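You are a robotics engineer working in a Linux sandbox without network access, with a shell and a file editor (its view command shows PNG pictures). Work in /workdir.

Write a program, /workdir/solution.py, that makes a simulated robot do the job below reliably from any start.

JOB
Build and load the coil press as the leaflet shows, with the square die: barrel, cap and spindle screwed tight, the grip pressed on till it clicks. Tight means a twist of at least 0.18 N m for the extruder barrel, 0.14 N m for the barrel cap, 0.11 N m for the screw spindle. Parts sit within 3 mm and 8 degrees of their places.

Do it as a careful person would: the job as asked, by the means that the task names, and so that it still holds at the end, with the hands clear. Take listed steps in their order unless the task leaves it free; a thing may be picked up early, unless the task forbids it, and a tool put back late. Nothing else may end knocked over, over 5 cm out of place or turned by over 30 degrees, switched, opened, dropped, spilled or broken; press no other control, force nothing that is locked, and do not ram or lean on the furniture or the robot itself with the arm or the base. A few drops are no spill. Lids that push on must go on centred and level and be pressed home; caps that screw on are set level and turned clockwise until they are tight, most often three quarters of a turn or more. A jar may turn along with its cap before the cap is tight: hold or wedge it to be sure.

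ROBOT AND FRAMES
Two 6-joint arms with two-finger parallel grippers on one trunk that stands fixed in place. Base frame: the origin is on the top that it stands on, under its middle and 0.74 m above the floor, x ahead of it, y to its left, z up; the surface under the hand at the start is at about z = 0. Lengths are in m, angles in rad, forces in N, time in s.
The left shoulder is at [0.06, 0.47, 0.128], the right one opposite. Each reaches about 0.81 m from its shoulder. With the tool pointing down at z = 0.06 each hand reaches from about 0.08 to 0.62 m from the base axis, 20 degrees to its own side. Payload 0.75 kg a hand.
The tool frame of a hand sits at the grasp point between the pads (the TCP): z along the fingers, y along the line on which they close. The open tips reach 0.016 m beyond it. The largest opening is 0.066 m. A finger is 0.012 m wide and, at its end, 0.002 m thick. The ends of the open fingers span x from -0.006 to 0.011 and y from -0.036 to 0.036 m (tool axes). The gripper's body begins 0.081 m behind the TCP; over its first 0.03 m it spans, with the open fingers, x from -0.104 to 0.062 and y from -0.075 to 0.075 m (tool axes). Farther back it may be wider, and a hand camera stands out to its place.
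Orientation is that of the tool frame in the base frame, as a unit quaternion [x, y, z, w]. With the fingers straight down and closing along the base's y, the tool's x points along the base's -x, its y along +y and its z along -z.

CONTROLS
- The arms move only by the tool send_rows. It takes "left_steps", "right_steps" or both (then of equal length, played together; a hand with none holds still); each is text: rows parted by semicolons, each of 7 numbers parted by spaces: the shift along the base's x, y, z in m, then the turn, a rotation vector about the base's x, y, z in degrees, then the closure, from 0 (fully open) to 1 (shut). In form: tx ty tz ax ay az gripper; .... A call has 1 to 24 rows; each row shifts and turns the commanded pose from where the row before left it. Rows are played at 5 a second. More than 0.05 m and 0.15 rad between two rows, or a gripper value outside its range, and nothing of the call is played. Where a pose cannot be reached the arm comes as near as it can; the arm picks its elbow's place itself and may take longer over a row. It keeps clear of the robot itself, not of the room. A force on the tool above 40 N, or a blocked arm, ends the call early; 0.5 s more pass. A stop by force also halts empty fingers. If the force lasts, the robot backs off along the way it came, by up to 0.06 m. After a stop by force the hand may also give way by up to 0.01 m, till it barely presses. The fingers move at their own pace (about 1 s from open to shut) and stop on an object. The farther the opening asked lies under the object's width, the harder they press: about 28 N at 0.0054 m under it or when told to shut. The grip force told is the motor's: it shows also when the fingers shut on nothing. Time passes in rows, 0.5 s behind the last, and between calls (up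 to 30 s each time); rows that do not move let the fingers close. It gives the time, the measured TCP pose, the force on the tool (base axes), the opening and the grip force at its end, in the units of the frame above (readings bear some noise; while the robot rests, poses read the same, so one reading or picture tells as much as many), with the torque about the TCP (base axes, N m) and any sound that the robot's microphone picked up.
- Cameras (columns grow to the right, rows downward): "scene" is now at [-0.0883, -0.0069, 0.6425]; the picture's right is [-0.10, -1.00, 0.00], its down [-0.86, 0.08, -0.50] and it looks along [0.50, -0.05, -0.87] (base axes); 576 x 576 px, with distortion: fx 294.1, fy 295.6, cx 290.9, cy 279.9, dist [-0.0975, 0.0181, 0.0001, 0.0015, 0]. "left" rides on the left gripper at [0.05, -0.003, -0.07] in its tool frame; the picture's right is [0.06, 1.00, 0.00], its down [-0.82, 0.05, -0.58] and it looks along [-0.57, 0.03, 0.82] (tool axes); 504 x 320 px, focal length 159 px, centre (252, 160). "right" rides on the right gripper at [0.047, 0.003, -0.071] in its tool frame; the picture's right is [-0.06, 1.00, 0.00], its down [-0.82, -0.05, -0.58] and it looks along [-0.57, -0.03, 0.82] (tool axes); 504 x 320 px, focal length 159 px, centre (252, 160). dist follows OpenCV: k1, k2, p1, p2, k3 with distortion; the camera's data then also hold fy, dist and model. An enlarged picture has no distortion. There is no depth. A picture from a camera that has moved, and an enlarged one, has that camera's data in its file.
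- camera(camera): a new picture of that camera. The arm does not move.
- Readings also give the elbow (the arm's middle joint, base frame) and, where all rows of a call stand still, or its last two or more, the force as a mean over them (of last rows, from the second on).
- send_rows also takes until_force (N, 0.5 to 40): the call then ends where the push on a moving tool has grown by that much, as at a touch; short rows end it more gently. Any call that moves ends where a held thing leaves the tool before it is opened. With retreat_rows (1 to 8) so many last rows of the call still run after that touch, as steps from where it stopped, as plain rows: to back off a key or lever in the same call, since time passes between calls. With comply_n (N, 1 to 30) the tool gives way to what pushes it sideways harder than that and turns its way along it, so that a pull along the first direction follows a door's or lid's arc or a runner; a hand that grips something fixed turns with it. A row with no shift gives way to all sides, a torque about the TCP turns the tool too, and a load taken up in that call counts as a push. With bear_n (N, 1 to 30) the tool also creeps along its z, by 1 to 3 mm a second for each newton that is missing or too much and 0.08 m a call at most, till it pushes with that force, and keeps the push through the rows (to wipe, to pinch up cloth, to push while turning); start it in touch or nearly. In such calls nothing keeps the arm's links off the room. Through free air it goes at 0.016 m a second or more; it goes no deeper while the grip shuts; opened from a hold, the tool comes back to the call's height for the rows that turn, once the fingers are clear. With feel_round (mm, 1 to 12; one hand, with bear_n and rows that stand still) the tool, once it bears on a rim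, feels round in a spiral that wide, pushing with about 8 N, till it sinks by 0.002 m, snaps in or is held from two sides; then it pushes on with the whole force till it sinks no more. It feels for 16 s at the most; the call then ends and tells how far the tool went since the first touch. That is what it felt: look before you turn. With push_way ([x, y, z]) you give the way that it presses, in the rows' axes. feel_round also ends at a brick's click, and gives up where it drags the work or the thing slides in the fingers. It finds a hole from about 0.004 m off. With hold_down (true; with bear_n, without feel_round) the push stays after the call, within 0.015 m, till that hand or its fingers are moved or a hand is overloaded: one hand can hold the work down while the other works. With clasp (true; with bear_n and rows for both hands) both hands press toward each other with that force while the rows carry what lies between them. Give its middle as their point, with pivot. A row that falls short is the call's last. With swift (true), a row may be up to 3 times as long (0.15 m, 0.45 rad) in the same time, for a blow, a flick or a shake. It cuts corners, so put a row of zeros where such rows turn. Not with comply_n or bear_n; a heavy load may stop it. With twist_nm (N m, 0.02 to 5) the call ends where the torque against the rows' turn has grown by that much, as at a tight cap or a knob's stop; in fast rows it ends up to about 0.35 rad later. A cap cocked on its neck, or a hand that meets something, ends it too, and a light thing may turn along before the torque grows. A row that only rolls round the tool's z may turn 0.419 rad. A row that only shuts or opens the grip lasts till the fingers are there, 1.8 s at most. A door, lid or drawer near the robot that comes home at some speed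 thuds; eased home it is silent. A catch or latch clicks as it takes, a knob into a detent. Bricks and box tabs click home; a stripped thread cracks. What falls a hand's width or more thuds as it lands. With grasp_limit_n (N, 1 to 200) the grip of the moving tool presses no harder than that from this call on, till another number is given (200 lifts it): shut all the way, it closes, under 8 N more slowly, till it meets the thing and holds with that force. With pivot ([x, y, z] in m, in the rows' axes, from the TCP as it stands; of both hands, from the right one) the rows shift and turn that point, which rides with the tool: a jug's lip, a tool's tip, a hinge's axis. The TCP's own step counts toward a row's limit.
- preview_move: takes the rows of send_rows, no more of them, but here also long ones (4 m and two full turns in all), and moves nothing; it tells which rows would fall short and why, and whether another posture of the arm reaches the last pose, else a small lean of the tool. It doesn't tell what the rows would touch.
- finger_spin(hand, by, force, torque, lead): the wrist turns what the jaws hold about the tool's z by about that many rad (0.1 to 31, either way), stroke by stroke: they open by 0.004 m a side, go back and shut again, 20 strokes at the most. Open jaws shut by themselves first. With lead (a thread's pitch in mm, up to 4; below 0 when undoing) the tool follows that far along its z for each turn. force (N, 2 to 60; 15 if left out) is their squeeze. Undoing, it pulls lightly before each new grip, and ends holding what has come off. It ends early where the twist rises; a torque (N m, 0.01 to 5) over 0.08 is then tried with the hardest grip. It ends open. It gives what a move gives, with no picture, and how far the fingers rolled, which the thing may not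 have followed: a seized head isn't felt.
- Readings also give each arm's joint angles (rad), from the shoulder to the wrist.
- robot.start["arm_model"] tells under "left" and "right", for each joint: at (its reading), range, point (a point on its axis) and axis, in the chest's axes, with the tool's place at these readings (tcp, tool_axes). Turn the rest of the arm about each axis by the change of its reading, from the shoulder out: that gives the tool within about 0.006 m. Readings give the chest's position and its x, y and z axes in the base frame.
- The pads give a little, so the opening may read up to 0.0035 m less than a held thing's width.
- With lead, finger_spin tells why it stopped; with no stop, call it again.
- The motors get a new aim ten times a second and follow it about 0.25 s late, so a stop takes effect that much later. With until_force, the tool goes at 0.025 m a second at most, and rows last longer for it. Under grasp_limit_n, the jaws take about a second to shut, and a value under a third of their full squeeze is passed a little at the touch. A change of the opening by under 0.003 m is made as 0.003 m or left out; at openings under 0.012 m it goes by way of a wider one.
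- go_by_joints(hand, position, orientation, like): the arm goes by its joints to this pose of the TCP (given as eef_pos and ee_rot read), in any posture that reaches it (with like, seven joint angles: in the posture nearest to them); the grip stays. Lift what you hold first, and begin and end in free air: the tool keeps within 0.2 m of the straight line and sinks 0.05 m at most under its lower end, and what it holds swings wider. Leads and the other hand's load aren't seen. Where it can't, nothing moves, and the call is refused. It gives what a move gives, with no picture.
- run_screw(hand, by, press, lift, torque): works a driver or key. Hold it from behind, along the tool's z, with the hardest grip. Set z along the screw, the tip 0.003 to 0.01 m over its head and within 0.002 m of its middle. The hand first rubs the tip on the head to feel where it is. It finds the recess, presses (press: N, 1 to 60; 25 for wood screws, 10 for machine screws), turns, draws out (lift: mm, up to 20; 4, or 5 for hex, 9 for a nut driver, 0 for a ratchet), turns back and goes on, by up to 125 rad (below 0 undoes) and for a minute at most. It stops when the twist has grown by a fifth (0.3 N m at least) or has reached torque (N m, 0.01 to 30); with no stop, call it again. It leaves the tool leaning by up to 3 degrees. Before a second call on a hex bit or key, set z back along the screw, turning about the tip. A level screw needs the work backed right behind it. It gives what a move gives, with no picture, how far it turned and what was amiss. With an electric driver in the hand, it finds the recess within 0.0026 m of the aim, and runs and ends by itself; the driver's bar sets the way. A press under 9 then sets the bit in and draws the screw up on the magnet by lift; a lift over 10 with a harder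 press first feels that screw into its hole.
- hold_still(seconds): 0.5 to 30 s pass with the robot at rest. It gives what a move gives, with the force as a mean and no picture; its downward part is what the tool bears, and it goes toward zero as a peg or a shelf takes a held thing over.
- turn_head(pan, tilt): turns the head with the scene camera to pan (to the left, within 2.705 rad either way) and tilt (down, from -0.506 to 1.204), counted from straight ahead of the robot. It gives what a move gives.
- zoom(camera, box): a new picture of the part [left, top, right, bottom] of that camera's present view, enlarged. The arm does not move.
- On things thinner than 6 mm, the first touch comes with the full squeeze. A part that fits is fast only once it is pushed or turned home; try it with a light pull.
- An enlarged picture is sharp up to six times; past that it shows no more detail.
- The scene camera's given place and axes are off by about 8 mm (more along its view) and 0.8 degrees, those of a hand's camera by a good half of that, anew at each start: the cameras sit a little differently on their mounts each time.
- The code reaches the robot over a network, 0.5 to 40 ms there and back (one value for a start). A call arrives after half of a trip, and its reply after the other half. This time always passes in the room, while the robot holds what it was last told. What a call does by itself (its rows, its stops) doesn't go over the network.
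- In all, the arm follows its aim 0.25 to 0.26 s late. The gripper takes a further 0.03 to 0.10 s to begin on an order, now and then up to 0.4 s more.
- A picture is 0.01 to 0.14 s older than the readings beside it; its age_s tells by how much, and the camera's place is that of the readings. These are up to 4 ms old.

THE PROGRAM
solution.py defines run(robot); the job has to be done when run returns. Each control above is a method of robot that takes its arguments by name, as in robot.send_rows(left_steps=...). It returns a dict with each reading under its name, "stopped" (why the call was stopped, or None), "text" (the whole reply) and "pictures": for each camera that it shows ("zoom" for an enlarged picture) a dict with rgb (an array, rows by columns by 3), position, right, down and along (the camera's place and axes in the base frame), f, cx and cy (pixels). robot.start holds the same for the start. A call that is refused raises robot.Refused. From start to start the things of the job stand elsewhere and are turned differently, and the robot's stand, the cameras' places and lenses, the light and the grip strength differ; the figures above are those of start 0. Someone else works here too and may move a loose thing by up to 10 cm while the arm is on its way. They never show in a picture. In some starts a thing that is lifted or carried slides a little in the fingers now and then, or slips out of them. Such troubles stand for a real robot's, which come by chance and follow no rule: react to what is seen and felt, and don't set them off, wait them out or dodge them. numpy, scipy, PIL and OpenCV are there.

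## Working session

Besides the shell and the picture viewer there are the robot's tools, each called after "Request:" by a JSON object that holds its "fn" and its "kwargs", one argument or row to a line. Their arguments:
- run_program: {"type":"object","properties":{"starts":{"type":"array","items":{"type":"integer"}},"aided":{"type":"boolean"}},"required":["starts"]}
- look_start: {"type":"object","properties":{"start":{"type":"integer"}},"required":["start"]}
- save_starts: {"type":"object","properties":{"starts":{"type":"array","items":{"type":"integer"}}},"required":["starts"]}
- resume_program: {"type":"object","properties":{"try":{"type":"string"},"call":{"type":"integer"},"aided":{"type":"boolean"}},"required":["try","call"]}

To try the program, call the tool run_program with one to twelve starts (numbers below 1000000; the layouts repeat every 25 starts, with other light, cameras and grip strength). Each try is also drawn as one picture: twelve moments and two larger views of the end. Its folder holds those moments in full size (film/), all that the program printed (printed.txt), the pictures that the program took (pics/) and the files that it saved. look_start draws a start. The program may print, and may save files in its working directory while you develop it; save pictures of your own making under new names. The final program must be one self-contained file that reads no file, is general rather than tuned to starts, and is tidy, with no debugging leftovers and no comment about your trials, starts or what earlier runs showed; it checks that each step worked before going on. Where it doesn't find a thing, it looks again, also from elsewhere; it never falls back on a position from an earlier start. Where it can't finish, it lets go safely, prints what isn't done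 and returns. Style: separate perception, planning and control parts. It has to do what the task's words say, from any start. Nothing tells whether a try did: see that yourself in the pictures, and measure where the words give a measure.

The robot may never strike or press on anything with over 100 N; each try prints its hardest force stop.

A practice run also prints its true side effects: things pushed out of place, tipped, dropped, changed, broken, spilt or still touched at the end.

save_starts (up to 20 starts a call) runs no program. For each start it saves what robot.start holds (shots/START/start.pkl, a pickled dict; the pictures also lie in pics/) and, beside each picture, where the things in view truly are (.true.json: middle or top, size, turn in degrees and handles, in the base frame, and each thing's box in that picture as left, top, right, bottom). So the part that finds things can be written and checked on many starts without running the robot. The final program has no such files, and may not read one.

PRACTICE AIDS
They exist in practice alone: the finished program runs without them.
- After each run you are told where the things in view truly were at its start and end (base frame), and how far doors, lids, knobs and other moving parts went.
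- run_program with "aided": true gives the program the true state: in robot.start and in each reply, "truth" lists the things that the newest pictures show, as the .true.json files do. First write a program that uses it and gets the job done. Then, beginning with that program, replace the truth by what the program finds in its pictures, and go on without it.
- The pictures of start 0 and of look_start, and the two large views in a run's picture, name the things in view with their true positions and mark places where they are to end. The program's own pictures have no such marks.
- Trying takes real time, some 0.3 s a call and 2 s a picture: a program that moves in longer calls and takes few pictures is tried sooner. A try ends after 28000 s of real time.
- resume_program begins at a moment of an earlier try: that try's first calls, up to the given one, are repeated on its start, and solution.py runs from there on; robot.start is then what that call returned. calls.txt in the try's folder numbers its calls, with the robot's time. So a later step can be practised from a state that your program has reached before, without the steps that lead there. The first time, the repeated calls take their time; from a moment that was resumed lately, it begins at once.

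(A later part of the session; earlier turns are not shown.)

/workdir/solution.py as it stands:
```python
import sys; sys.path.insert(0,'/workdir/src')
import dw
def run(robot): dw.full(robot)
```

Request:
{"fn": "run_program", "kwargs": {
  "starts": [309,339,358,400,403,407,411,416,418,420,421,422],
  "aided": true
}}

```text
start 309: the program ran to its end; ended at 1811 s after 808 calls; force stops 0; side effects: none; picture: runs/063_start309/film.png
truly, at the start (base frame, m): extruder stand middle [0.53, -0.075, 0.046], turned 90.0 degrees; sealing ring middle [0.49, -0.345, 0.023], turned 90.0 degrees; square die middle [0.58, -0.295, 0.023], turned 90.0 degrees; terracotta clay plug middle [0.366, 0.079, 0.018], turned -86.0 degrees; white clay plug middle [0.353, -0.031, 0.016], turned -88.0 degrees; extruder piston middle [0.529, 0.118, 0.022], turned 167.0 degrees; extruder barrel middle [0.406, -0.397, 0.036], turned -83.0 degrees; barrel cap middle [0.669, 0.166, 0.011], turned 14.0 degrees; screw spindle middle [0.481, 0.269, 0.017], turned 105.0 degrees; black hand grip middle [0.591, 0.23, 0.022], turned 100.0 degrees; coil press leaflet middle [0.223, -0.061, 0.133], turned 89.0 degrees; strap die middle [0.58, -0.225, 0.023], turned 90.0 degrees; coil press ware board middle [0.51, -0.075, 0.02], turned 90.0 degrees; round die middle [0.58, -0.365, 0.023], turned 90.0 degrees; blue towel middle [0.323, -0.541, 0.019], its own corners [[0.266, -0.623, 0.001], [0.216, -0.476, 0.002], [0.312, -0.466, 0.029], [0.437, -0.581, 0.001]], 25% lying open; teal t-shirt middle [0.382, 0.415, 0.035], its own corners (two of the hem, then the upper outer ends) [[0.462, 0.409, 0.002], [0.383, 0.389, 0.001], [0.364, 0.513, 0.001], [0.442, 0.342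, 0.003]], the middle of its top edge [0.289, 0.467, 0.002], 18% lying open
truly, at the end (base frame, m): extruder stand middle [0.532, -0.076, 0.046], turned 91.0 degrees; sealing ring middle [0.532, -0.076, 0.064], turned 88.0 degrees; terracotta clay plug middle [0.532, -0.075, 0.098], turned -39.0 degrees; white clay plug middle [0.532, -0.075, 0.122], turned -107.0 degrees; extruder piston middle [0.532, -0.076, 0.144], turned 94.0 degrees; extruder barrel middle [0.532, -0.076, 0.114], turned 32.0 degrees; barrel cap middle [0.532, -0.076, 0.161], turned 121.0 degrees; screw spindle middle [0.532, -0.076, 0.193], turned -131.0 degrees; black hand grip middle [0.532, -0.076, 0.227], turned 20.0 degrees; blue towel middle [0.323, -0.541, 0.019], its own corners [[0.266, -0.623, 0.001], [0.216, -0.476, 0.002], [0.312, -0.466, 0.029], [0.437, -0.581, 0.001]], 25% lying open; teal t-shirt middle [0.382, 0.415, 0.035], its own corners (two of the hem, then the upper outer ends) [[0.462, 0.409, 0.002], [0.383, 0.389, 0.001], [0.364, 0.513, 0.001], [0.442, 0.342, 0.003]], the middle of its top edge [0.289, 0.467, 0.002], 18% lying open; folded teal t-shirt middle [0.545, 0.668, 0.031], turned 91.0 degrees; folded teal t-shirt middle [0.537, 0.663, 0.01], turned 89.0 degrees; round die middle [0.58, -0.365, 0.023], turned 90.0 degrees
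#103 The sealing ring is in place.
#114 Trouble: the square die slipped out of the fingers.
#152 The square die is in place.
#259 The extruder barrel is down and turns no more under a twist of 0.23 N m.
#261 The extruder barrel is in place.
#316 The terracotta clay plug is in place.
#371 The white clay plug is in place.
#428 The extruder piston is in place.
#565 The barrel cap is down and turns no more under a twist of 0.18 N m.
#567 The barrel cap is in place.
#707 The screw spindle is down and turns no more under a twist of 0.14 N m.
#709 The screw spindle is in place.
#746 Trouble: the black hand grip does not lie as it was seen.
#806 The black hand grip is in place.
#806 The coil press is built and loaded.

start 339: the program ran to its end; ended at 1772 s after 804 calls; force stops 0; side effects: none; picture: runs/063_start339/film.png
truly, at the start (base frame, m): extruder stand middle [0.548, -0.069, 0.046], turned 91.0 degrees; sealing ring middle [0.511, -0.34, 0.023], turned 91.0 degrees; square die middle [0.6, -0.289, 0.023], turned 91.0 degrees; terracotta clay plug middle [0.432, -0.081, 0.024], turned 103.0 degrees; white clay plug middle [0.608, 0.137, 0.024], turned 83.0 degrees; extruder piston middle [0.385, 0.133, 0.016], turned 15.0 degrees; extruder barrel middle [0.41, -0.244, 0.032], turned 65.0 degrees; barrel cap middle [0.682, 0.097, 0.011], turned -104.0 degrees; screw spindle middle [0.449, 0.255, 0.024], turned -93.0 degrees; black hand grip middle [0.542, 0.208, 0.022], turned 130.0 degrees; coil press leaflet middle [0.217, -0.03, 0.133], turned 96.0 degrees; folded teal t-shirt middle [0.546, 0.668, 0.031], turned 91.0 degrees; folded teal t-shirt middle [0.537, 0.663, 0.01], turned 89.0 degrees; teal t-shirt middle [0.382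, 0.415, 0.035], its own corners (two of the hem, then the upper outer ends) [[0.462, 0.409, 0.002], [0.383, 0.389, 0.001], [0.364, 0.513, 0.001], [0.442, 0.341, 0.003]], the middle of its top edge [0.289, 0.467, 0.002], 18% lying open; coil press ware board middle [0.528, -0.069, 0.02], turned 91.0 degrees; strap die middle [0.6, -0.219, 0.023], turned 91.0 degrees
truly, at the end (base frame, m): extruder stand middle [0.545, -0.067, 0.046], turned 89.0 degrees; sealing ring middle [0.545, -0.067, 0.064], turned 39.0 degrees; extruder barrel middle [0.545, -0.067, 0.114], turned 45.0 degrees; barrel cap middle [0.545, -0.067, 0.161], turned 66.0 degrees; screw spindle middle [0.545, -0.067, 0.193], turned -120.0 degrees; black hand grip middle [0.545, -0.067, 0.227], turned 70.0 degrees; blue towel middle [0.322, -0.541, 0.019], its own corners [[0.266, -0.623, 0.001], [0.216, -0.476, 0.002], [0.312, -0.466, 0.029], [0.437, -0.581, 0.001]], 25% lying open; teal t-shirt middle [0.382, 0.415, 0.035], its own corners (two of the hem, then the upper outer ends) [[0.462, 0.409, 0.002], [0.383, 0.389, 0.001], [0.364, 0.513, 0.001], [0.442, 0.341, 0.003]], the middle of its top edge [0.289, 0.467, 0.002], 18% lying open; folded teal t-shirt middle [0.546, 0.668, 0.031], turned 91.0 degrees; folded teal t-shirt middle [0.537, 0.663, 0.01], turned 89.0 degrees
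#81 Trouble: the fingers missed the sealing ring.
#129 The sealing ring is in place.
#163 The square die is in place.
#289 The extruder barrel is down and turns no more under a twist of 0.23 N m.
#291 The extruder barrel is in place.
#322 The terracotta clay plug is in place.
#376 The white clay plug is in place.
#393 Trouble: the fingers missed the extruder piston.
#443 The extruder piston is in place.
#571 The barrel cap is down and turns no more under a twist of 0.18 N m.
#573 The barrel cap is in place.
#587 Trouble: the fingers did not get down to the screw spindle.
#744 The screw spindle is down and turns no more under a twist of 0.14 N m.
#746 The screw spindle is in place.
#802 The black hand grip is in place.
#802 The coil press is built and loaded.

start 358: the program ran to its end; ended at 1354 s after 621 calls; force stops 0; side effects: none; picture: runs/063_start358/film.png
truly, at the start (base frame, m): extruder stand middle [0.17, -0.025, 0.046], turned -90.0 degrees; sealing ring middle [0.21, 0.245, 0.023], turned -90.0 degrees; square die middle [0.12, 0.195, 0.023], turned -90.0 degrees; terracotta clay plug middle [0.236, -0.213, 0.024], turned 29.0 degrees; white clay plug middle [0.13, -0.137, 0.024], turned 170.0 degrees; extruder piston middle [0.034, -0.185, 0.01], turned 180.0 degrees; extruder barrel middle [0.022, 0.281, 0.029], turned 123.0 degrees; barrel cap middle [0.33, -0.169, 0.02], turned 162.0 degrees; screw spindle middle [0.297, -0.283, 0.024], turned -8.0 degrees; black hand grip middle [0.194, -0.317, 0.022], turned -40.0 degrees; coil press leaflet middle [0.493, 0.004, 0.133], turned -88.0 degrees; coil press ware board middle [0.19, -0.025, 0.02], turned -90.0 degrees; strap die middle [0.12, 0.125, 0.023], turned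 -90.0 degrees; round die middle [0.12, 0.265, 0.023], turned -90.0 degrees; blue towel middle [0.377, 0.441, 0.019], its own corners [[0.434, 0.523, 0.001], [0.484, 0.376, 0.002], [0.388, 0.366, 0.029], [0.263, 0.481, 0.001]], 25% lying open; teal t-shirt middle [0.318, -0.515, 0.035], its own corners (two of the hem, then the upper outer ends) [[0.238, -0.509, 0.002], [0.317, -0.489, 0.001], [0.336, -0.613, 0.001], [0.258, -0.442, 0.003]], the middle of its top edge [0.411, -0.567, 0.002], 18% lying open
truly, at the end (base frame, m): extruder stand middle [0.17, -0.026, 0.046], turned -90.0 degrees; extruder barrel middle [0.17, -0.026, 0.114], turned 147.0 degrees; barrel cap middle [0.17, -0.026, 0.161], turned 95.0 degrees; black hand grip middle [0.17, -0.026, 0.227], turned -7.0 degrees; teal t-shirt middle [0.318, -0.515, 0.035], its own corners (two of the hem, then the upper outer ends) [[0.238, -0.509, 0.002], [0.317, -0.489, 0.001], [0.336, -0.613, 0.001], [0.258, -0.442, 0.003]], the middle of its top edge [0.411, -0.567, 0.002], 18% lying open; blue towel middle [0.377, 0.441, 0.019], its own corners [[0.434, 0.523, 0.001], [0.484, 0.376, 0.002], [0.388, 0.366, 0.029], [0.263, 0.481, 0.001]], 25% lying open; folded teal t-shirt middle [0.155, -0.768, 0.031], turned -89.0 degrees; folded teal t-shirt middle [0.163, -0.763, 0.01], turned -91.0 degrees
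#106 The sealing ring is in place.
#144 The square die is in place.
#174 The extruder barrel stayed on the rim.
#264 The extruder barrel is down and turns no more under a twist of 0.23 N m.
#266 The extruder barrel is in place.
#302 The terracotta clay plug is in place.
#335 The white clay plug is in place.
#369 The extruder piston is in place.
#470 The barrel cap is down and turns no more under a twist of 0.18 N m.
#472 The barrel cap is in place.
#582 The screw spindle is down and turns no more under a twist of 0.14 N m.
#584 The screw spindle is in place.
#618 The black hand grip is in place.
#618 The coil press is built and loaded.

start 400: the program ran to its end; ended at 1662 s after 738 calls; force stops 0; side effects: none; picture: runs/063_start400/film.png
truly, at the start (base frame, m): extruder stand middle [0.53, -0.075, 0.046], turned 90.0 degrees; sealing ring middle [0.49, -0.345, 0.023], turned 90.0 degrees; square die middle [0.58, -0.295, 0.023], turned 90.0 degrees; terracotta clay plug middle [0.366, 0.052, 0.018], turned -136.0 degrees; white clay plug middle [0.351, 0.119, 0.016], turned 93.0 degrees; extruder piston middle [0.573, 0.119, 0.022], turned -99.0 degrees; extruder barrel middle [0.436, -0.255, 0.037], turned -52.0 degrees; barrel cap middle [0.395, -0.042, 0.023], turned 157.0 degrees; screw spindle middle [0.446, 0.288, 0.012], turned 10.0 degrees; black hand grip middle [0.549, 0.269, 0.021], turned 152.0 degrees; coil press leaflet middle [0.207, -0.02, 0.133], turned 91.0 degrees; strap die middle [0.58, -0.225, 0.023], turned 90.0 degrees; coil press ware board middle [0.51, -0.075, 0.02], turned 90.0 degrees; round die middle [0.58, -0.365, 0.023], turned 90.0 degrees; teal t-shirt middle [0.382, 0.415, 0.035], its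 own corners (two of the hem, then the upper outer ends) [[0.462, 0.409, 0.002], [0.383, 0.389, 0.001], [0.364, 0.513, 0.001], [0.442, 0.341, 0.003]], the middle of its top edge [0.289, 0.467, 0.002], 18% lying open; blue towel middle [0.322, -0.541, 0.019], its own corners [[0.266, -0.623, 0.001], [0.216, -0.476, 0.002], [0.312, -0.466, 0.029], [0.437, -0.581, 0.001]], 25% lying open
truly, at the end (base frame, m): extruder stand middle [0.529, -0.075, 0.046], turned 90.0 degrees; sealing ring middle [0.529, -0.076, 0.064], turned 71.0 degrees; terracotta clay plug middle [0.529, -0.075, 0.098], turned 126.0 degrees; white clay plug middle [0.529, -0.074, 0.122], turned -35.0 degrees; extruder piston middle [0.53, -0.076, 0.144], turned 159.0 degrees; extruder barrel middle [0.529, -0.075, 0.114], turned -15.0 degrees; barrel cap middle [0.529, -0.075, 0.162], turned -25.0 degrees; screw spindle middle [0.529, -0.075, 0.193], turned -168.0 degrees; black hand grip middle [0.529, -0.075, 0.227], turned -29.0 degrees; blue towel middle [0.322, -0.541, 0.019], its own corners [[0.266, -0.623, 0.001], [0.216, -0.476, 0.002], [0.312, -0.466, 0.029], [0.437, -0.581, 0.001]], 25% lying open; teal t-shirt middle [0.382, 0.415, 0.035], its own corners (two of the hem, then the upper outer ends) [[0.462, 0.409, 0.002], [0.383, 0.389, 0.001], [0.364, 0.513, 0.001], [0.442, 0.341, 0.003]], the middle of its top edge [0.289, 0.467, 0.002], 18% lying open; folded teal t-shirt middle [0.546, 0.668, 0.031], turned 91.0 degrees; folded teal t-shirt middle [0.537, 0.663, 0.01], turned 89.0 degrees; round die middle [0.58, -0.365, 0.023], turned 90.0 degrees
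#98 The sealing ring is in place.
#121 The square die stayed on the rim.
#135 The square die stayed on the rim.
#156 The square die is in place.
#254 The extruder barrel is down and turns no more under a twist of 0.23 N m.
#256 The extruder barrel is in place.
#290 The terracotta clay plug is in place.
#340 The white clay plug is in place.
#388 The extruder piston is in place.
#491 The barrel cap is down and turns no more under a twist of 0.18 N m.
#493 The barrel cap is in place.
#547 The screw spindle stayed on the rim.
#671 The screw spindle is down and turns no more under a twist of 0.14 N m.
#673 The screw spindle is in place.
#736 The black hand grip is in place.
#736 The coil press is built and loaded.

start 403: the program ran to its end; ended at 1924 s after 828 calls; force stops 7, the hardest at 40 N; side effects: none; picture: runs/063_start403/film.png
truly, at the start (base frame, m): extruder stand middle [0.531, -0.074, 0.046], turned 88.0 degrees; sealing ring middle [0.482, -0.342, 0.023], turned 88.0 degrees; square die middle [0.574, -0.295, 0.023], turned 88.0 degrees; terracotta clay plug middle [0.598, 0.073, 0.024], turned -154.0 degrees; white clay plug middle [0.43, 0.003, 0.024], turned 11.0 degrees; extruder piston middle [0.424, 0.062, 0.022], turned 95.0 degrees; extruder barrel middle [0.374, -0.285, 0.033], turned 148.0 degrees; barrel cap middle [0.499, 0.068, 0.023], turned 78.0 degrees; screw spindle middle [0.59, 0.272, 0.017], turned 106.0 degrees; black hand grip middle [0.529, 0.195, 0.022], turned -36.0 degrees; coil press leaflet middle [0.231, -0.064, 0.133], turned 88.0 degrees; coil press ware board middle [0.511, -0.073, 0.02], turned 88.0 degrees; teal t-shirt middle [0.382, 0.415, 0.035], its own corners (two of the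 hem, then the upper outer ends) [[0.462, 0.409, 0.002], [0.383, 0.389, 0.001], [0.364, 0.513, 0.001], [0.442, 0.341, 0.003]], the middle of its top edge [0.289, 0.467, 0.002], 18% lying open; strap die middle [0.576, -0.225, 0.023], turned 88.0 degrees; round die middle [0.571, -0.365, 0.023], turned 88.0 degrees; blue towel middle [0.322, -0.541, 0.019], its own corners [[0.266, -0.623, 0.001], [0.216, -0.476, 0.002], [0.312, -0.466, 0.029], [0.437, -0.581, 0.001]], 25% lying open
truly, at the end (base frame, m): extruder stand middle [0.519, -0.074, 0.046], turned 84.0 degrees; sealing ring middle [0.518, -0.075, 0.064], turned 67.0 degrees; terracotta clay plug middle [0.519, -0.075, 0.098], turned 118.0 degrees; white clay plug middle [0.52, -0.075, 0.122], turned -38.0 degrees; extruder piston middle [0.52, -0.074, 0.144], turned 29.0 degrees; extruder barrel middle [0.519, -0.074, 0.114], turned -124.0 degrees; barrel cap middle [0.519, -0.074, 0.162], turned -128.0 degrees; screw spindle middle [0.519, -0.074, 0.193], turned -162.0 degrees; black hand grip middle [0.519, -0.074, 0.227], turned -90.0 degrees; blue towel middle [0.322, -0.541, 0.019], its own corners [[0.266, -0.623, 0.001], [0.216, -0.476, 0.002], [0.312, -0.466, 0.029], [0.437, -0.581, 0.001]], 25% lying open; teal t-shirt middle [0.382, 0.415, 0.035], its own corners (two of the hem, then the upper outer ends) [[0.462, 0.409, 0.002], [0.383, 0.389, 0.001], [0.364, 0.513, 0.001], [0.442, 0.341, 0.003]], the middle of its top edge [0.289, 0.467, 0.002], 18% lying open; folded teal t-shirt middle [0.546, 0.668, 0.031], turned 91.0 degrees; folded teal t-shirt middle [0.537, 0.663, 0.01], turned 89.0 degrees; round die middle [0.57, -0.365, 0.023], turned 88.0 degrees
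#92 The sealing ring stayed on the rim.
#119 The sealing ring is in place.
#157 The square die is in place.
#175 Trouble: the extruder barrel does not lie as it was seen.
#284 The extruder barrel is down and turns no more under a twist of 0.23 N m.
#286 The extruder barrel is in place.
#343 The terracotta clay plug is in place.
#375 The white clay plug is in place.
#427 The extruder piston is in place.
#555 The barrel cap is down and turns no more under a twist of 0.18 N m.
#557 The barrel cap is in place.
#591 The screw spindle stayed on the rim.
#606 The screw spindle stayed on the rim.
#611 Trouble: stopped in row 3 (left hand): the force on the tool passed its limit at 40 N (the readings are from after the stop); the commanded pose is now the measured one.
#613 Trouble: stopped in row 5 (left hand): the force on the tool passed its limit at 40 N (the readings are from after the stop); the commanded pose is now the measured one.
#615 Trouble: stopped in row 4 (left hand): the force on the tool passed its limit at 40 N (the readings are from after the stop); the commanded pose is now the measured one.
#617 Trouble: stopped in row 4 (left hand): the force on the tool passed its limit at 40 N (the readings are from after the stop); the commanded pose is now the measured one.
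#619 Trouble: stopped in row 6 (left hand): the force on the tool passed its limit at 40 N (the readings are from after the stop); the commanded pose is now the measured one.
#621 Trouble: stopped in row 5 (left hand): the force on the tool passed its limit at 40 N (the readings are from after the stop); the commanded pose is now the measured one.
#629 Trouble: the screw spindle sat awry in the fingers.
#767 The screw spindle is down and turns no more under a twist of 0.14 N m.
#769 The screw spindle is in place.
#826 The black hand grip is in place.
#826 The coil press is built and loaded.

start 407: the program ran to its end; ended at 2016 s after 870 calls; force stops 0; side effects: none; picture: runs/063_start407/film.png
truly, at the start (base frame, m): extruder stand middle [0.53, -0.075, 0.046], turned 90.0 degrees; sealing ring middle [0.49, -0.345, 0.023], turned 90.0 degrees; square die middle [0.58, -0.295, 0.023], turned 90.0 degrees; terracotta clay plug middle [0.556, 0.078, 0.024], turned -17.0 degrees; white clay plug middle [0.356, 0.141, 0.016], turned 88.0 degrees; extruder piston middle [0.626, 0.072, 0.022], turned 125.0 degrees; extruder barrel middle [0.409, -0.317, 0.037], turned -41.0 degrees; barrel cap middle [0.385, -0.129, 0.023], turned -101.0 degrees; screw spindle middle [0.488, 0.232, 0.024], turned -70.0 degrees; black hand grip middle [0.423, 0.272, 0.02], turned -89.0 degrees; coil press leaflet middle [0.207, -0.082, 0.133], turned 90.0 degrees; coil press ware board middle [0.51, -0.075, 0.02], turned 90.0 degrees; strap die middle [0.58, -0.225, 0.023], turned 90.0 degrees; teal t-shirt middle [0.382, 0.415, 0.035], its own corners (two of the hem, then the upper outer ends) [[0.462, 0.409, 0.002], [0.383, 0.389, 0.001], [0.364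, 0.513, 0.001], [0.442, 0.341, 0.003]], the middle of its top edge [0.289, 0.467, 0.002], 18% lying open; round die middle [0.58, -0.365, 0.023], turned 90.0 degrees; blue towel middle [0.322, -0.541, 0.019], its own corners [[0.266, -0.623, 0.001], [0.216, -0.476, 0.002], [0.312, -0.466, 0.029], [0.437, -0.581, 0.001]], 25% lying open
truly, at the end (base frame, m): extruder stand middle [0.529, -0.075, 0.046], turned 90.0 degrees; sealing ring middle [0.528, -0.074, 0.064], turned -34.0 degrees; terracotta clay plug middle [0.529, -0.074, 0.098], turned -87.0 degrees; white clay plug middle [0.53, -0.074, 0.122], turned -57.0 degrees; extruder piston middle [0.53, -0.075, 0.144], turned 12.0 degrees; extruder barrel middle [0.529, -0.075, 0.114], turned 56.0 degrees; barrel cap middle [0.529, -0.075, 0.162], turned 12.0 degrees; screw spindle middle [0.529, -0.075, 0.193], turned -107.0 degrees; black hand grip middle [0.529, -0.075, 0.227], turned 77.0 degrees; blue towel middle [0.322, -0.541, 0.019], its own corners [[0.266, -0.623, 0.001], [0.216, -0.476, 0.002], [0.312, -0.466, 0.029], [0.437, -0.581, 0.001]], 25% lying open; teal t-shirt middle [0.382, 0.415, 0.035], its own corners (two of the hem, then the upper outer ends) [[0.462, 0.409, 0.002], [0.383, 0.389, 0.001], [0.364, 0.513, 0.001], [0.442, 0.341, 0.003]], the middle of its top edge [0.289, 0.467, 0.002], 18% lying open; folded teal t-shirt middle [0.546, 0.668, 0.031], turned 91.0 degrees; folded teal t-shirt middle [0.537, 0.663, 0.01], turned 89.0 degrees; round die middle [0.58, -0.365, 0.023], turned 90.0 degrees
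#79 Trouble: stopped in row 5 (right hand): the held thing left the tool; the commanded pose is now the measured one.
#80 Trouble: the sealing ring slipped out of the fingers.
#90 The sealing ring is not in its seat.
#143 Trouble: the sealing ring is nowhere to be seen.
#155 The sealing ring is not in its seat.
#168 Trouble: the sealing ring is not where it was seen.
#177 The sealing ring is not in its seat.
#223 The sealing ring is in place.
#253 The square die is in place.
#388 The extruder barrel is down and turns no more under a twist of 0.23 N m.
#390 The extruder barrel is in place.
#447 The terracotta clay plug is in place.
#499 The white clay plug is in place.
#551 The extruder piston is in place.
#655 The barrel cap is down and turns no more under a twist of 0.18 N m.
#657 The barrel cap is in place.
#804 The screw spindle is down and turns no more under a twist of 0.14 N m.
#806 The screw spindle is in place.
#868 The black hand grip is in place.
#868 The coil press is built and loaded.

start 411: the program ran to its end; ended at 1950 s after 833 calls; force stops 1, the hardest at 40 N; side effects: none; picture: runs/063_start411/film.png
truly, at the start (base frame, m): extruder stand middle [0.53, -0.087, 0.046], turned -75.0 degrees; sealing ring middle [0.49, -0.345, 0.023], turned 90.0 degrees; square die middle [0.58, -0.295, 0.023], turned 90.0 degrees; terracotta clay plug middle [0.382, -0.143, 0.024], turned -175.0 degrees; white clay plug middle [0.398, -0.04, 0.024], turned 90.0 degrees; extruder piston middle [0.467, 0.14, 0.022], turned 71.0 degrees; extruder barrel middle [0.415, -0.238, 0.037], turned 154.0 degrees; barrel cap middle [0.637, 0.146, 0.023], turned -128.0 degrees; screw spindle middle [0.519, 0.258, 0.021], turned 53.0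 degrees; black hand grip middle [0.578, 0.281, 0.018], turned -175.0 degrees; coil press leaflet middle [0.241, -0.05, 0.133], turned 92.0 degrees; coil press ware board middle [0.51, -0.075, 0.02], turned 90.0 degrees; strap die middle [0.58, -0.225, 0.023], turned 90.0 degrees; round die middle [0.58, -0.365, 0.023], turned 90.0 degrees; teal t-shirt middle [0.382, 0.415, 0.035], its own corners (two of the hem, then the upper outer ends) [[0.462, 0.409, 0.002], [0.383, 0.389, 0.001], [0.364, 0.513, 0.001], [0.442, 0.342, 0.003]], the middle of its top edge [0.289, 0.467, 0.002], 18% lying open; blue towel middle [0.323, -0.541, 0.019], its own corners [[0.266, -0.623, 0.001], [0.216, -0.476, 0.002], [0.312, -0.466, 0.029], [0.437, -0.581, 0.001]], 25% lying open
truly, at the end (base frame, m): extruder stand middle [0.529, -0.087, 0.046], turned -74.0 degrees; sealing ring middle [0.528, -0.087, 0.064], turned 85.0 degrees; terracotta clay plug middle [0.529, -0.087, 0.098], turned 79.0 degrees; white clay plug middle [0.528, -0.087, 0.122], turned 32.0 degrees; extruder piston middle [0.528, -0.088, 0.144], turned -18.0 degrees; extruder barrel middle [0.529, -0.087, 0.114], turned 59.0 degrees; barrel cap middle [0.529, -0.087, 0.162], turned -15.0 degrees; screw spindle middle [0.529, -0.087, 0.193], turned -159.0 degrees; black hand grip middle [0.529, -0.087, 0.227], turned 111.0 degrees; blue towel middle [0.323, -0.541, 0.019], its own corners [[0.266, -0.623, 0.001], [0.216, -0.476, 0.002], [0.312, -0.466, 0.029], [0.437, -0.581, 0.001]], 25% lying open; teal t-shirt middle [0.382, 0.415, 0.035], its own corners (two of the hem, then the upper outer ends) [[0.462, 0.409, 0.002], [0.383, 0.389, 0.001], [0.364, 0.513, 0.001], [0.442, 0.342, 0.003]], the middle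 of its top edge [0.289, 0.467, 0.002], 18% lying open; folded teal t-shirt middle [0.545, 0.668, 0.031], turned 91.0 degrees; folded teal t-shirt middle [0.537, 0.663, 0.01], turned 89.0 degrees; round die middle [0.58, -0.365, 0.023], turned 90.0 degrees
#87 Trouble: stopped in row 10 (right hand): the held thing left the tool; the commanded pose is now the measured one.
#88 Trouble: the sealing ring slipped out of the fingers.
#92 The sealing ring is not in its seat.
#130 The sealing ring is in place.
#161 The square die is in place.
#172 Trouble: the extruder barrel is not where it was seen.
#193 Trouble: stopped in row 24 (right hand): the force on the tool passed its limit at 40 N (the readings are from after the stop); the commanded pose is now the measured one.
#196 Trouble: stopped in row 5 (right hand): the held thing left the tool; the commanded pose is now the measured one.
#197 Trouble: the extruder barrel slipped out of the fingers.
#337 The extruder barrel is down and turns no more under a twist of 0.23 N m.
#339 The extruder barrel is in place.
#368 The terracotta clay plug is in place.
#414 The white clay plug is in place.
#475 The extruder piston is in place.
#599 The barrel cap is down and turns no more under a twist of 0.18 N m.
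#601 The barrel cap is in place.
#742 The screw spindle is down and turns no more under a twist of 0.14 N m.
#744 The screw spindle is in place.
#759 Trouble: the black hand grip does not lie as it was seen.
#831 The black hand grip is in place.
#831 The coil press is built and loaded.

start 416: the program ran to its end; ended at 1880 s after 787 calls; force stops 0; side effects: none; picture: runs/063_start416/film.png
truly, at the start (base frame, m): extruder stand middle [0.53, -0.075, 0.046], turned 90.0 degrees; sealing ring middle [0.49, -0.345, 0.023], turned 90.0 degrees; square die middle [0.58, -0.295, 0.023], turned 90.0 degrees; terracotta clay plug middle [0.419, 0.005, 0.024], turned -152.0 degrees; white clay plug middle [0.389, 0.146, 0.024], turned 22.0 degrees; extruder piston middle [0.486, 0.157, 0.022], turned 19.0 degrees; extruder barrel middle [0.413, -0.293, 0.037], turned -29.0 degrees; barrel cap middle [0.495, 0.064, 0.023], turned 24.0 degrees; screw spindle middle [0.488, 0.209, 0.024], turned 133.0 degrees; black hand grip middle [0.651, 0.189, 0.019], turned -112.0 degrees; coil press leaflet middle [0.221, -0.064, 0.133], turned 89.0 degrees; coil press ware board middle [0.51, -0.075, 0.02], turned 90.0 degrees; teal t-shirt middle [0.382, 0.415, 0.035], its own corners (two of the hem, then the upper outer ends) [[0.462, 0.409, 0.002], [0.383, 0.389, 0.001], [0.364, 0.513, 0.001], [0.442, 0.341, 0.003]], the middle of its top edge [0.289, 0.467, 0.002], 18% lying open; strap die middle [0.58, -0.225, 0.023], turned 90.0 degrees; round die middle [0.58, -0.365, 0.023], turned 90.0 degrees; blue towel middle [0.322, -0.541, 0.019], its own corners [[0.266, -0.623, 0.001], [0.216, -0.476, 0.002], [0.312, -0.466, 0.029], [0.437,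 -0.581, 0.001]], 25% lying open
truly, at the end (base frame, m): extruder stand middle [0.527, -0.075, 0.046], turned 91.0 degrees; sealing ring middle [0.528, -0.075, 0.064], turned 88.0 degrees; terracotta clay plug middle [0.527, -0.075, 0.098], turned 167.0 degrees; white clay plug middle [0.526, -0.074, 0.122], turned -23.0 degrees; extruder piston middle [0.527, -0.075, 0.144], turned -63.0 degrees; extruder barrel middle [0.527, -0.075, 0.114], turned 121.0 degrees; barrel cap middle [0.527, -0.075, 0.161], turned 178.0 degrees; screw spindle middle [0.527, -0.075, 0.193], turned -156.0 degrees; black hand grip middle [0.527, -0.075, 0.227], turned 122.0 degrees; blue towel middle [0.322, -0.541, 0.019], its own corners [[0.266, -0.623, 0.001], [0.216, -0.476, 0.002], [0.312, -0.466, 0.029], [0.437, -0.581, 0.001]], 25% lying open; teal t-shirt middle [0.382, 0.415, 0.035], its own corners (two of the hem, then the upper outer ends) [[0.462, 0.409, 0.002], [0.383, 0.389, 0.001], [0.364, 0.513, 0.001], [0.442, 0.341, 0.003]], the middle of its top edge [0.289, 0.467, 0.002], 18% lying open; folded teal t-shirt middle [0.546, 0.668, 0.031], turned 91.0 degrees; folded teal t-shirt middle [0.537, 0.663, 0.01], turned 89.0 degrees; round die middle [0.58, -0.365, 0.023], turned 90.0 degrees
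#104 The sealing ring is in place.
#135 The square die is in place.
#147 Trouble: stopped in row 18 (right hand): the held thing left the tool; the commanded pose is now the measured one.
#148 Trouble: the extruder barrel slipped out of the fingers.
#281 The extruder barrel is down and turns no more under a twist of 0.23 N m.
#283 The extruder barrel is in place.
#312 The terracotta clay plug is in place.
#364 The white clay plug is in place.
#417 The extruder piston is in place.
#459 Trouble: the barrel cap slipped out of the fingers.
#581 The barrel cap is down and turns no more under a twist of 0.18 N m.
#583 The barrel cap is in place.
#719 The screw spindle is down and turns no more under a twist of 0.14 N m.
#721 The screw spindle is in place.
#785 The black hand grip is in place.
#785 The coil press is built and loaded.

start 418: the program ran to its end; ended at 1626 s after 688 calls; force stops 0; side effects: none; picture: runs/063_start418/film.png
truly, at the start (base frame, m): extruder stand middle [0.55, -0.076, 0.046], turned 96.0 degrees; sealing ring middle [0.539, -0.348, 0.023], turned 96.0 degrees; square die middle [0.623, -0.289, 0.023], turned 96.0 degrees; terracotta clay plug middle [0.621, 0.066, 0.024], turned 7.0 degrees; white clay plug middle [0.407, -0.037, 0.024], turned 112.0 degrees; extruder piston middle [0.523, 0.138, 0.022], turned -25.0 degrees; extruder barrel middle [0.447, -0.297, 0.037], turned 125.0 degrees; barrel cap middle [0.408, 0.116, 0.023], turned -68.0 degrees; screw spindle middle [0.527, 0.237, 0.024], turned 2.0 degrees; black hand grip middle [0.461, 0.262, 0.021], turned -5.0 degrees; coil press leaflet middle [0.232, 0.031, 0.133], turned 88.0 degrees; coil press ware board middle [0.53, -0.078, 0.02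], turned 96.0 degrees; strap die middle [0.616, -0.22, 0.023], turned 96.0 degrees; round die middle [0.63, -0.359, 0.023], turned 96.0 degrees; blue towel middle [0.322, -0.541, 0.019], its own corners [[0.266, -0.623, 0.001], [0.216, -0.476, 0.002], [0.312, -0.466, 0.029], [0.437, -0.581, 0.001]], 25% lying open; teal t-shirt middle [0.382, 0.415, 0.035], its own corners (two of the hem, then the upper outer ends) [[0.462, 0.409, 0.002], [0.383, 0.389, 0.001], [0.364, 0.513, 0.001], [0.442, 0.341, 0.003]], the middle of its top edge [0.289, 0.467, 0.002], 18% lying open
truly, at the end (base frame, m): extruder stand middle [0.548, -0.077, 0.046], turned 96.0 degrees; sealing ring middle [0.548, -0.077, 0.064], turned -173.0 degrees; terracotta clay plug middle [0.548, -0.076, 0.098], turned -81.0 degrees; white clay plug middle [0.548, -0.077, 0.122], turned 41.0 degrees; extruder piston middle [0.548, -0.077, 0.144], turned -102.0 degrees; extruder barrel middle [0.548, -0.077, 0.114], turned 105.0 degrees; barrel cap middle [0.548, -0.077, 0.161], turned 90.0 degrees; screw spindle middle [0.548, -0.077, 0.193], turned -141.0 degrees; black hand grip middle [0.548, -0.077, 0.227], turned 161.0 degrees; blue towel middle [0.322, -0.541, 0.019], its own corners [[0.266, -0.623, 0.001], [0.216, -0.476, 0.002], [0.312, -0.466, 0.029], [0.437, -0.581, 0.001]], 25% lying open; teal t-shirt middle [0.382, 0.415, 0.035], its own corners (two of the hem, then the upper outer ends) [[0.462, 0.409, 0.002], [0.383, 0.389, 0.001], [0.364, 0.513, 0.001], [0.442, 0.341, 0.003]], the middle of its top edge [0.289, 0.467, 0.002], 18% lying open; folded teal t-shirt middle [0.546, 0.668, 0.031], turned 91.0 degrees; folded teal t-shirt middle [0.537, 0.663, 0.01], turned 89.0 degrees
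#107 The sealing ring is in place.
#137 The square die is in place.
#235 The extruder barrel is down and turns no more under a twist of 0.23 N m.
#237 The extruder barrel is in place.
#291 The terracotta clay plug is in place.
#324 The white clay plug is in place.
#390 The extruder piston is in place.
#475 The barrel cap is down and turns no more under a twist of 0.18 N m.
#477 The barrel cap is in place.
#621 The screw spindle is down and turns no more under a twist of 0.14 N m.
#623 The screw spindle is in place.
#686 The black hand grip is in place.
#686 The coil press is built and loaded.

start 420: the program ran to its end; ended at 1578 s after 736 calls; force stops 0; side effects: none; picture: runs/063_start420/film.png
truly, at the start (base frame, m): extruder stand middle [0.53, -0.075, 0.046], turned 90.0 degrees; sealing ring middle [0.49, -0.345, 0.023], turned 90.0 degrees; square die middle [0.58, -0.295, 0.023], turned 90.0 degrees; terracotta clay plug middle [0.559, 0.051, 0.024], turned -113.0 degrees; white clay plug middle [0.402, 0.13, 0.024], turned -138.0 degrees; extruder piston middle [0.397, 0.034, 0.022], turned -43.0 degrees; extruder barrel middle [0.439, -0.275, 0.037], turned 178.0 degrees; barrel cap middle [0.681, 0.115, 0.011], turned -163.0 degrees; screw spindle middle [0.516, 0.287, 0.012], turned 53.0 degrees; black hand grip middle [0.586, 0.262, 0.022], turned 142.0 degrees; coil press leaflet middle [0.206, 0.016, 0.133], turned 90.0 degrees; coil press ware board middle [0.51, -0.075, 0.02], turned 90.0 degrees; strap die middle [0.58, -0.225, 0.023], turned 90.0 degrees; teal t-shirt middle [0.382, 0.415, 0.035], its own corners (two of the hem, then the upper outer ends) [[0.462, 0.409, 0.002], [0.383, 0.389, 0.001],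 [0.364, 0.513, 0.001], [0.442, 0.341, 0.003]], the middle of its top edge [0.289, 0.467, 0.002], 18% lying open; round die middle [0.58, -0.365, 0.023], turned 90.0 degrees
truly, at the end (base frame, m): extruder stand middle [0.521, -0.074, 0.046], turned 96.0 degrees; sealing ring middle [0.521, -0.074, 0.064], turned 75.0 degrees; terracotta clay plug middle [0.522, -0.073, 0.098], turned 163.0 degrees; white clay plug middle [0.521, -0.073, 0.122], turned -168.0 degrees; extruder piston middle [0.522, -0.074, 0.144], turned -87.0 degrees; extruder barrel middle [0.521, -0.074, 0.114], turned 20.0 degrees; barrel cap middle [0.521, -0.074, 0.161], turned -73.0 degrees; screw spindle middle [0.521, -0.074, 0.193], turned -106.0 degrees; black hand grip middle [0.521, -0.074, 0.227], turned 70.0 degrees; blue towel middle [0.322, -0.541, 0.019], its own corners [[0.266, -0.623, 0.001], [0.216, -0.476, 0.002], [0.312, -0.466, 0.029], [0.437, -0.581, 0.001]], 25% lying open; teal t-shirt middle [0.382, 0.415, 0.035], its own corners (two of the hem, then the upper outer ends) [[0.462, 0.409, 0.002], [0.383, 0.389, 0.001], [0.364, 0.513, 0.001], [0.442, 0.341, 0.003]], the middle of its top edge [0.289, 0.467, 0.002], 18% lying open; folded teal t-shirt middle [0.546, 0.668, 0.031], turned 91.0 degrees; folded teal t-shirt middle [0.537, 0.663, 0.01], turned 89.0 degrees; round die middle [0.58, -0.365, 0.023], turned 90.0 degrees
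#108 The sealing ring is in place.
#139 The square die is in place.
#246 The extruder barrel is down and turns no more under a twist of 0.23 N m.
#248 The extruder barrel is in place.
#308 The terracotta clay plug is in place.
#343 The white clay plug is in place.
#379 The extruder piston is in place.
#517 The barrel cap is down and turns no more under a twist of 0.18 N m.
#519 The barrel cap is in place.
#672 The screw spindle is down and turns no more under a twist of 0.14 N m.
#674 The screw spindle is in place.
#734 The black hand grip is in place.
#734 The coil press is built and loaded.

start 421: the program ran to its end; ended at 1676 s after 744 calls; force stops 0; side effects: none; picture: runs/063_start421/film.png
truly, at the start (base frame, m): extruder stand middle [0.53, -0.075, 0.046], turned 90.0 degrees; sealing ring middle [0.49, -0.345, 0.023], turned 90.0 degrees; square die middle [0.58, -0.295, 0.023], turned 90.0 degrees; terracotta clay plug middle [0.474, 0.118, 0.024], turned -108.0 degrees; white clay plug middle [0.411, 0.13, 0.024], turned 74.0 degrees; extruder piston middle [0.368, 0.045, 0.016], turned 107.0 degrees; extruder barrel middle [0.415, -0.223, 0.037], turned 24.0 degrees; barrel cap middle [0.605, 0.103, 0.023], turned -82.0 degrees; screw spindle middle [0.457, 0.301, 0.012], turned 44.0 degrees; black hand grip middle [0.541, 0.185, 0.022], turned -97.0 degrees; coil press leaflet middle [0.211, -0.032, 0.133], turned 93.0 degrees; coil press ware board middle [0.51, -0.075, 0.02], turned 90.0 degrees; strap die middle [0.58, -0.225, 0.023], turned 90.0 degrees; teal t-shirt middle [0.382, 0.415, 0.035], its own corners (two of the hem, then the upper outer ends) [[0.462, 0.409, 0.002], [0.383, 0.389, 0.001], [0.364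, 0.513, 0.001], [0.442, 0.342, 0.003]], the middle of its top edge [0.289, 0.467, 0.002], 18% lying open
truly, at the end (base frame, m): extruder stand middle [0.531, -0.076, 0.046], turned 91.0 degrees; sealing ring middle [0.532, -0.077, 0.064], turned 87.0 degrees; terracotta clay plug middle [0.532, -0.076, 0.098], turned -177.0 degrees; white clay plug middle [0.532, -0.076, 0.122], turned -10.0 degrees; extruder piston middle [0.531, -0.076, 0.144], turned 21.0 degrees; extruder barrel middle [0.531, -0.076, 0.114], turned 108.0 degrees; barrel cap middle [0.531, -0.076, 0.161], turned 88.0 degrees; screw spindle middle [0.531, -0.076, 0.193], turned 158.0 degrees; black hand grip middle [0.531, -0.076, 0.227], turned -162.0 degrees; blue towel middle [0.322, -0.541, 0.019], its own corners [[0.266, -0.623, 0.001], [0.216, -0.476, 0.002], [0.312, -0.466, 0.029], [0.437, -0.581, 0.001]], 25% lying open; teal t-shirt middle [0.382, 0.415, 0.035], its own corners (two of the hem, then the upper outer ends) [[0.462, 0.409, 0.002], [0.383, 0.389, 0.001], [0.364, 0.513, 0.001], [0.442, 0.342, 0.003]], the middle of its top edge [0.289, 0.467, 0.002], 18% lying open; folded teal t-shirt middle [0.546, 0.668, 0.031], turned 91.0 degrees; folded teal t-shirt middle [0.537, 0.663, 0.01], turned 89.0 degrees; round die middle [0.58, -0.365, 0.023], turned 90.0 degrees
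#98 The sealing ring is in place.
#126 The square die is in place.
#253 The extruder barrel is down and turns no more under a twist of 0.23 N m.
#255 The extruder barrel is in place.
#305 The terracotta clay plug is in place.
#356 The white clay plug is in place.
#388 The extruder piston is in place.
#518 The barrel cap is down and turns no more under a twist of 0.18 N m.
#520 The barrel cap is in place.
#678 The screw spindle is down and turns no more under a twist of 0.14 N m.
#680 The screw spindle is in place.
#742 The black hand grip is in place.
#742 The coil press is built and loaded.

start 422: the program ran to its end; ended at 1610 s after 711 calls; force stops 0; side effects: none; picture: runs/063_start422/film.png
truly, at the start (base frame, m): extruder stand middle [0.53, -0.075, 0.046], turned 90.0 degrees; sealing ring middle [0.49, -0.345, 0.023], turned 90.0 degrees; square die middle [0.58, -0.295, 0.023], turned 90.0 degrees; terracotta clay plug middle [0.429, -0.044, 0.024], turned 34.0 degrees; white clay plug middle [0.357, 0.149, 0.016], turned 91.0 degrees; extruder piston middle [0.602, 0.169, 0.022], turned -12.0 degrees; extruder barrel middle [0.393, -0.267, 0.033], turned 81.0 degrees; barrel cap middle [0.43, 0.054, 0.023], turned -115.0 degrees; screw spindle middle [0.474, 0.324, 0.012], turned -71.0 degrees; black hand grip middle [0.669, 0.201, 0.01], turned -178.0 degrees; coil press leaflet middle [0.225, -0.063, 0.133], turned 91.0 degrees; strap die middle [0.58, -0.225, 0.023], turned 90.0 degrees; coil press ware board middle [0.51, -0.075, 0.02], turned 90.0 degrees; round die middle [0.58, -0.365, 0.023], turned 90.0 degrees; blue towel middle [0.322, -0.541, 0.019], its own corners [[0.266, -0.623, 0.001], [0.216,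 -0.476, 0.002], [0.312, -0.466, 0.029], [0.437, -0.581, 0.001]], 25% lying open; teal t-shirt middle [0.382, 0.415, 0.035], its own corners (two of the hem, then the upper outer ends) [[0.462, 0.409, 0.002], [0.383, 0.389, 0.001], [0.364, 0.513, 0.001], [0.442, 0.341, 0.003]], the middle of its top edge [0.289, 0.467, 0.002], 18% lying open
truly, at the end (base frame, m): extruder stand middle [0.529, -0.075, 0.046], turned 90.0 degrees; sealing ring middle [0.529, -0.075, 0.064], turned 87.0 degrees; white clay plug middle [0.53, -0.075, 0.122], turned 7.0 degrees; extruder piston middle [0.529, -0.075, 0.144], turned -106.0 degrees; extruder barrel middle [0.529, -0.075, 0.114], turned 28.0 degrees; barrel cap middle [0.529, -0.075, 0.161], turned 57.0 degrees; screw spindle middle [0.529, -0.075, 0.193], turned 12.0 degrees; black hand grip middle [0.529, -0.075, 0.227], turned 86.0 degrees; blue towel middle [0.322, -0.541, 0.019], its own corners [[0.266, -0.623, 0.001], [0.216, -0.476, 0.002], [0.312, -0.466, 0.029], [0.437, -0.581, 0.001]], 25% lying open; teal t-shirt middle [0.382, 0.415, 0.035], its own corners (two of the hem, then the upper outer ends) [[0.462, 0.409, 0.002], [0.383, 0.389, 0.001], [0.364, 0.513, 0.001], [0.442, 0.341, 0.003]], the middle of its top edge [0.289, 0.467, 0.002], 18% lying open; folded teal t-shirt middle [0.546, 0.668, 0.031], turned 91.0 degrees; folded teal t-shirt middle [0.537, 0.663, 0.01], turned 89.0 degrees; round die middle [0.58, -0.365, 0.023], turned 90.0 degrees
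#97 The sealing ring is in place.
#126 The square die is in place.
#225 The extruder barrel is down and turns no more under a twist of 0.23 N m.
#227 The extruder barrel is in place.
#257 The terracotta clay plug is in place.
#295 The white clay plug is in place.
#349 The extruder piston is in place.
#492 The barrel cap is down and turns no more under a twist of 0.18 N m.
#494 The barrel cap is in place.
#637 The screw spindle is down and turns no more under a twist of 0.14 N m.
#639 The screw spindle is in place.
#709 The black hand grip is in place.
#709 The coil press is built and loaded.
```

```bash
cd /workdir; ls; wc src/p[0-9]_*.py; cat mk.sh; cat build.py; ls runs | tail -15
```

```text
build.py
cr.py
ed.py
exp
grid.py
jl.py
lg.py
mk.sh
mont.py
pics
runs
shots
sl.py
solution.py
src
start0
tab.py
tr.sh
view
   115    368   3039 src/p0_head.py
   278   1888  13798 src/p1_models.py
   524   3195  26400 src/p2_vision.py
   479   3182  25686 src/p3_planning.py
   234   1200  10368 src/p4_control.py
   405   2195  20440 src/p5_job.py
   349   1962  17365 src/p6_build.py
  2384  13990 117096 total
#!/bin/bash
# mk.sh            -> dev wrapper for a full run;  mk.sh RUN TAG [upto] -> resume wrapper
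cd /workdir; python build.py
if [ -z "$1" ]; then
printf "import sys; sys.path.insert(0,'/workdir/src')\nimport dw\ndef run(robot): dw.full(robot)\n" > solution.py
else
d=$(ls -d /workdir/runs/$1* | head -1)
printf "import sys; sys.path.insert(0,'/workdir/src')\nimport dw\ndef run(robot): dw.resume(robot,'$d/ck_$2.pkl',${3:-9})\n" > solution.py
basename $d; grep "checkpoint $2 " $d/trace.txt
fi
import glob,sys
src=''.join(open(f).read() for f in sorted(glob.glob('/workdir/src/p[0-9]_*.py')))
open('/workdir/src/prog.py','w').write(src)
if len(sys.argv)>1: open('/workdir/solution.py','w').write(src)
060_start365
061_start342
062_start244
063_start309
063_start339
063_start358
063_start400
063_start403
063_start407
063_start411
063_start416
063_start418
063_start420
063_start421
063_start422
```

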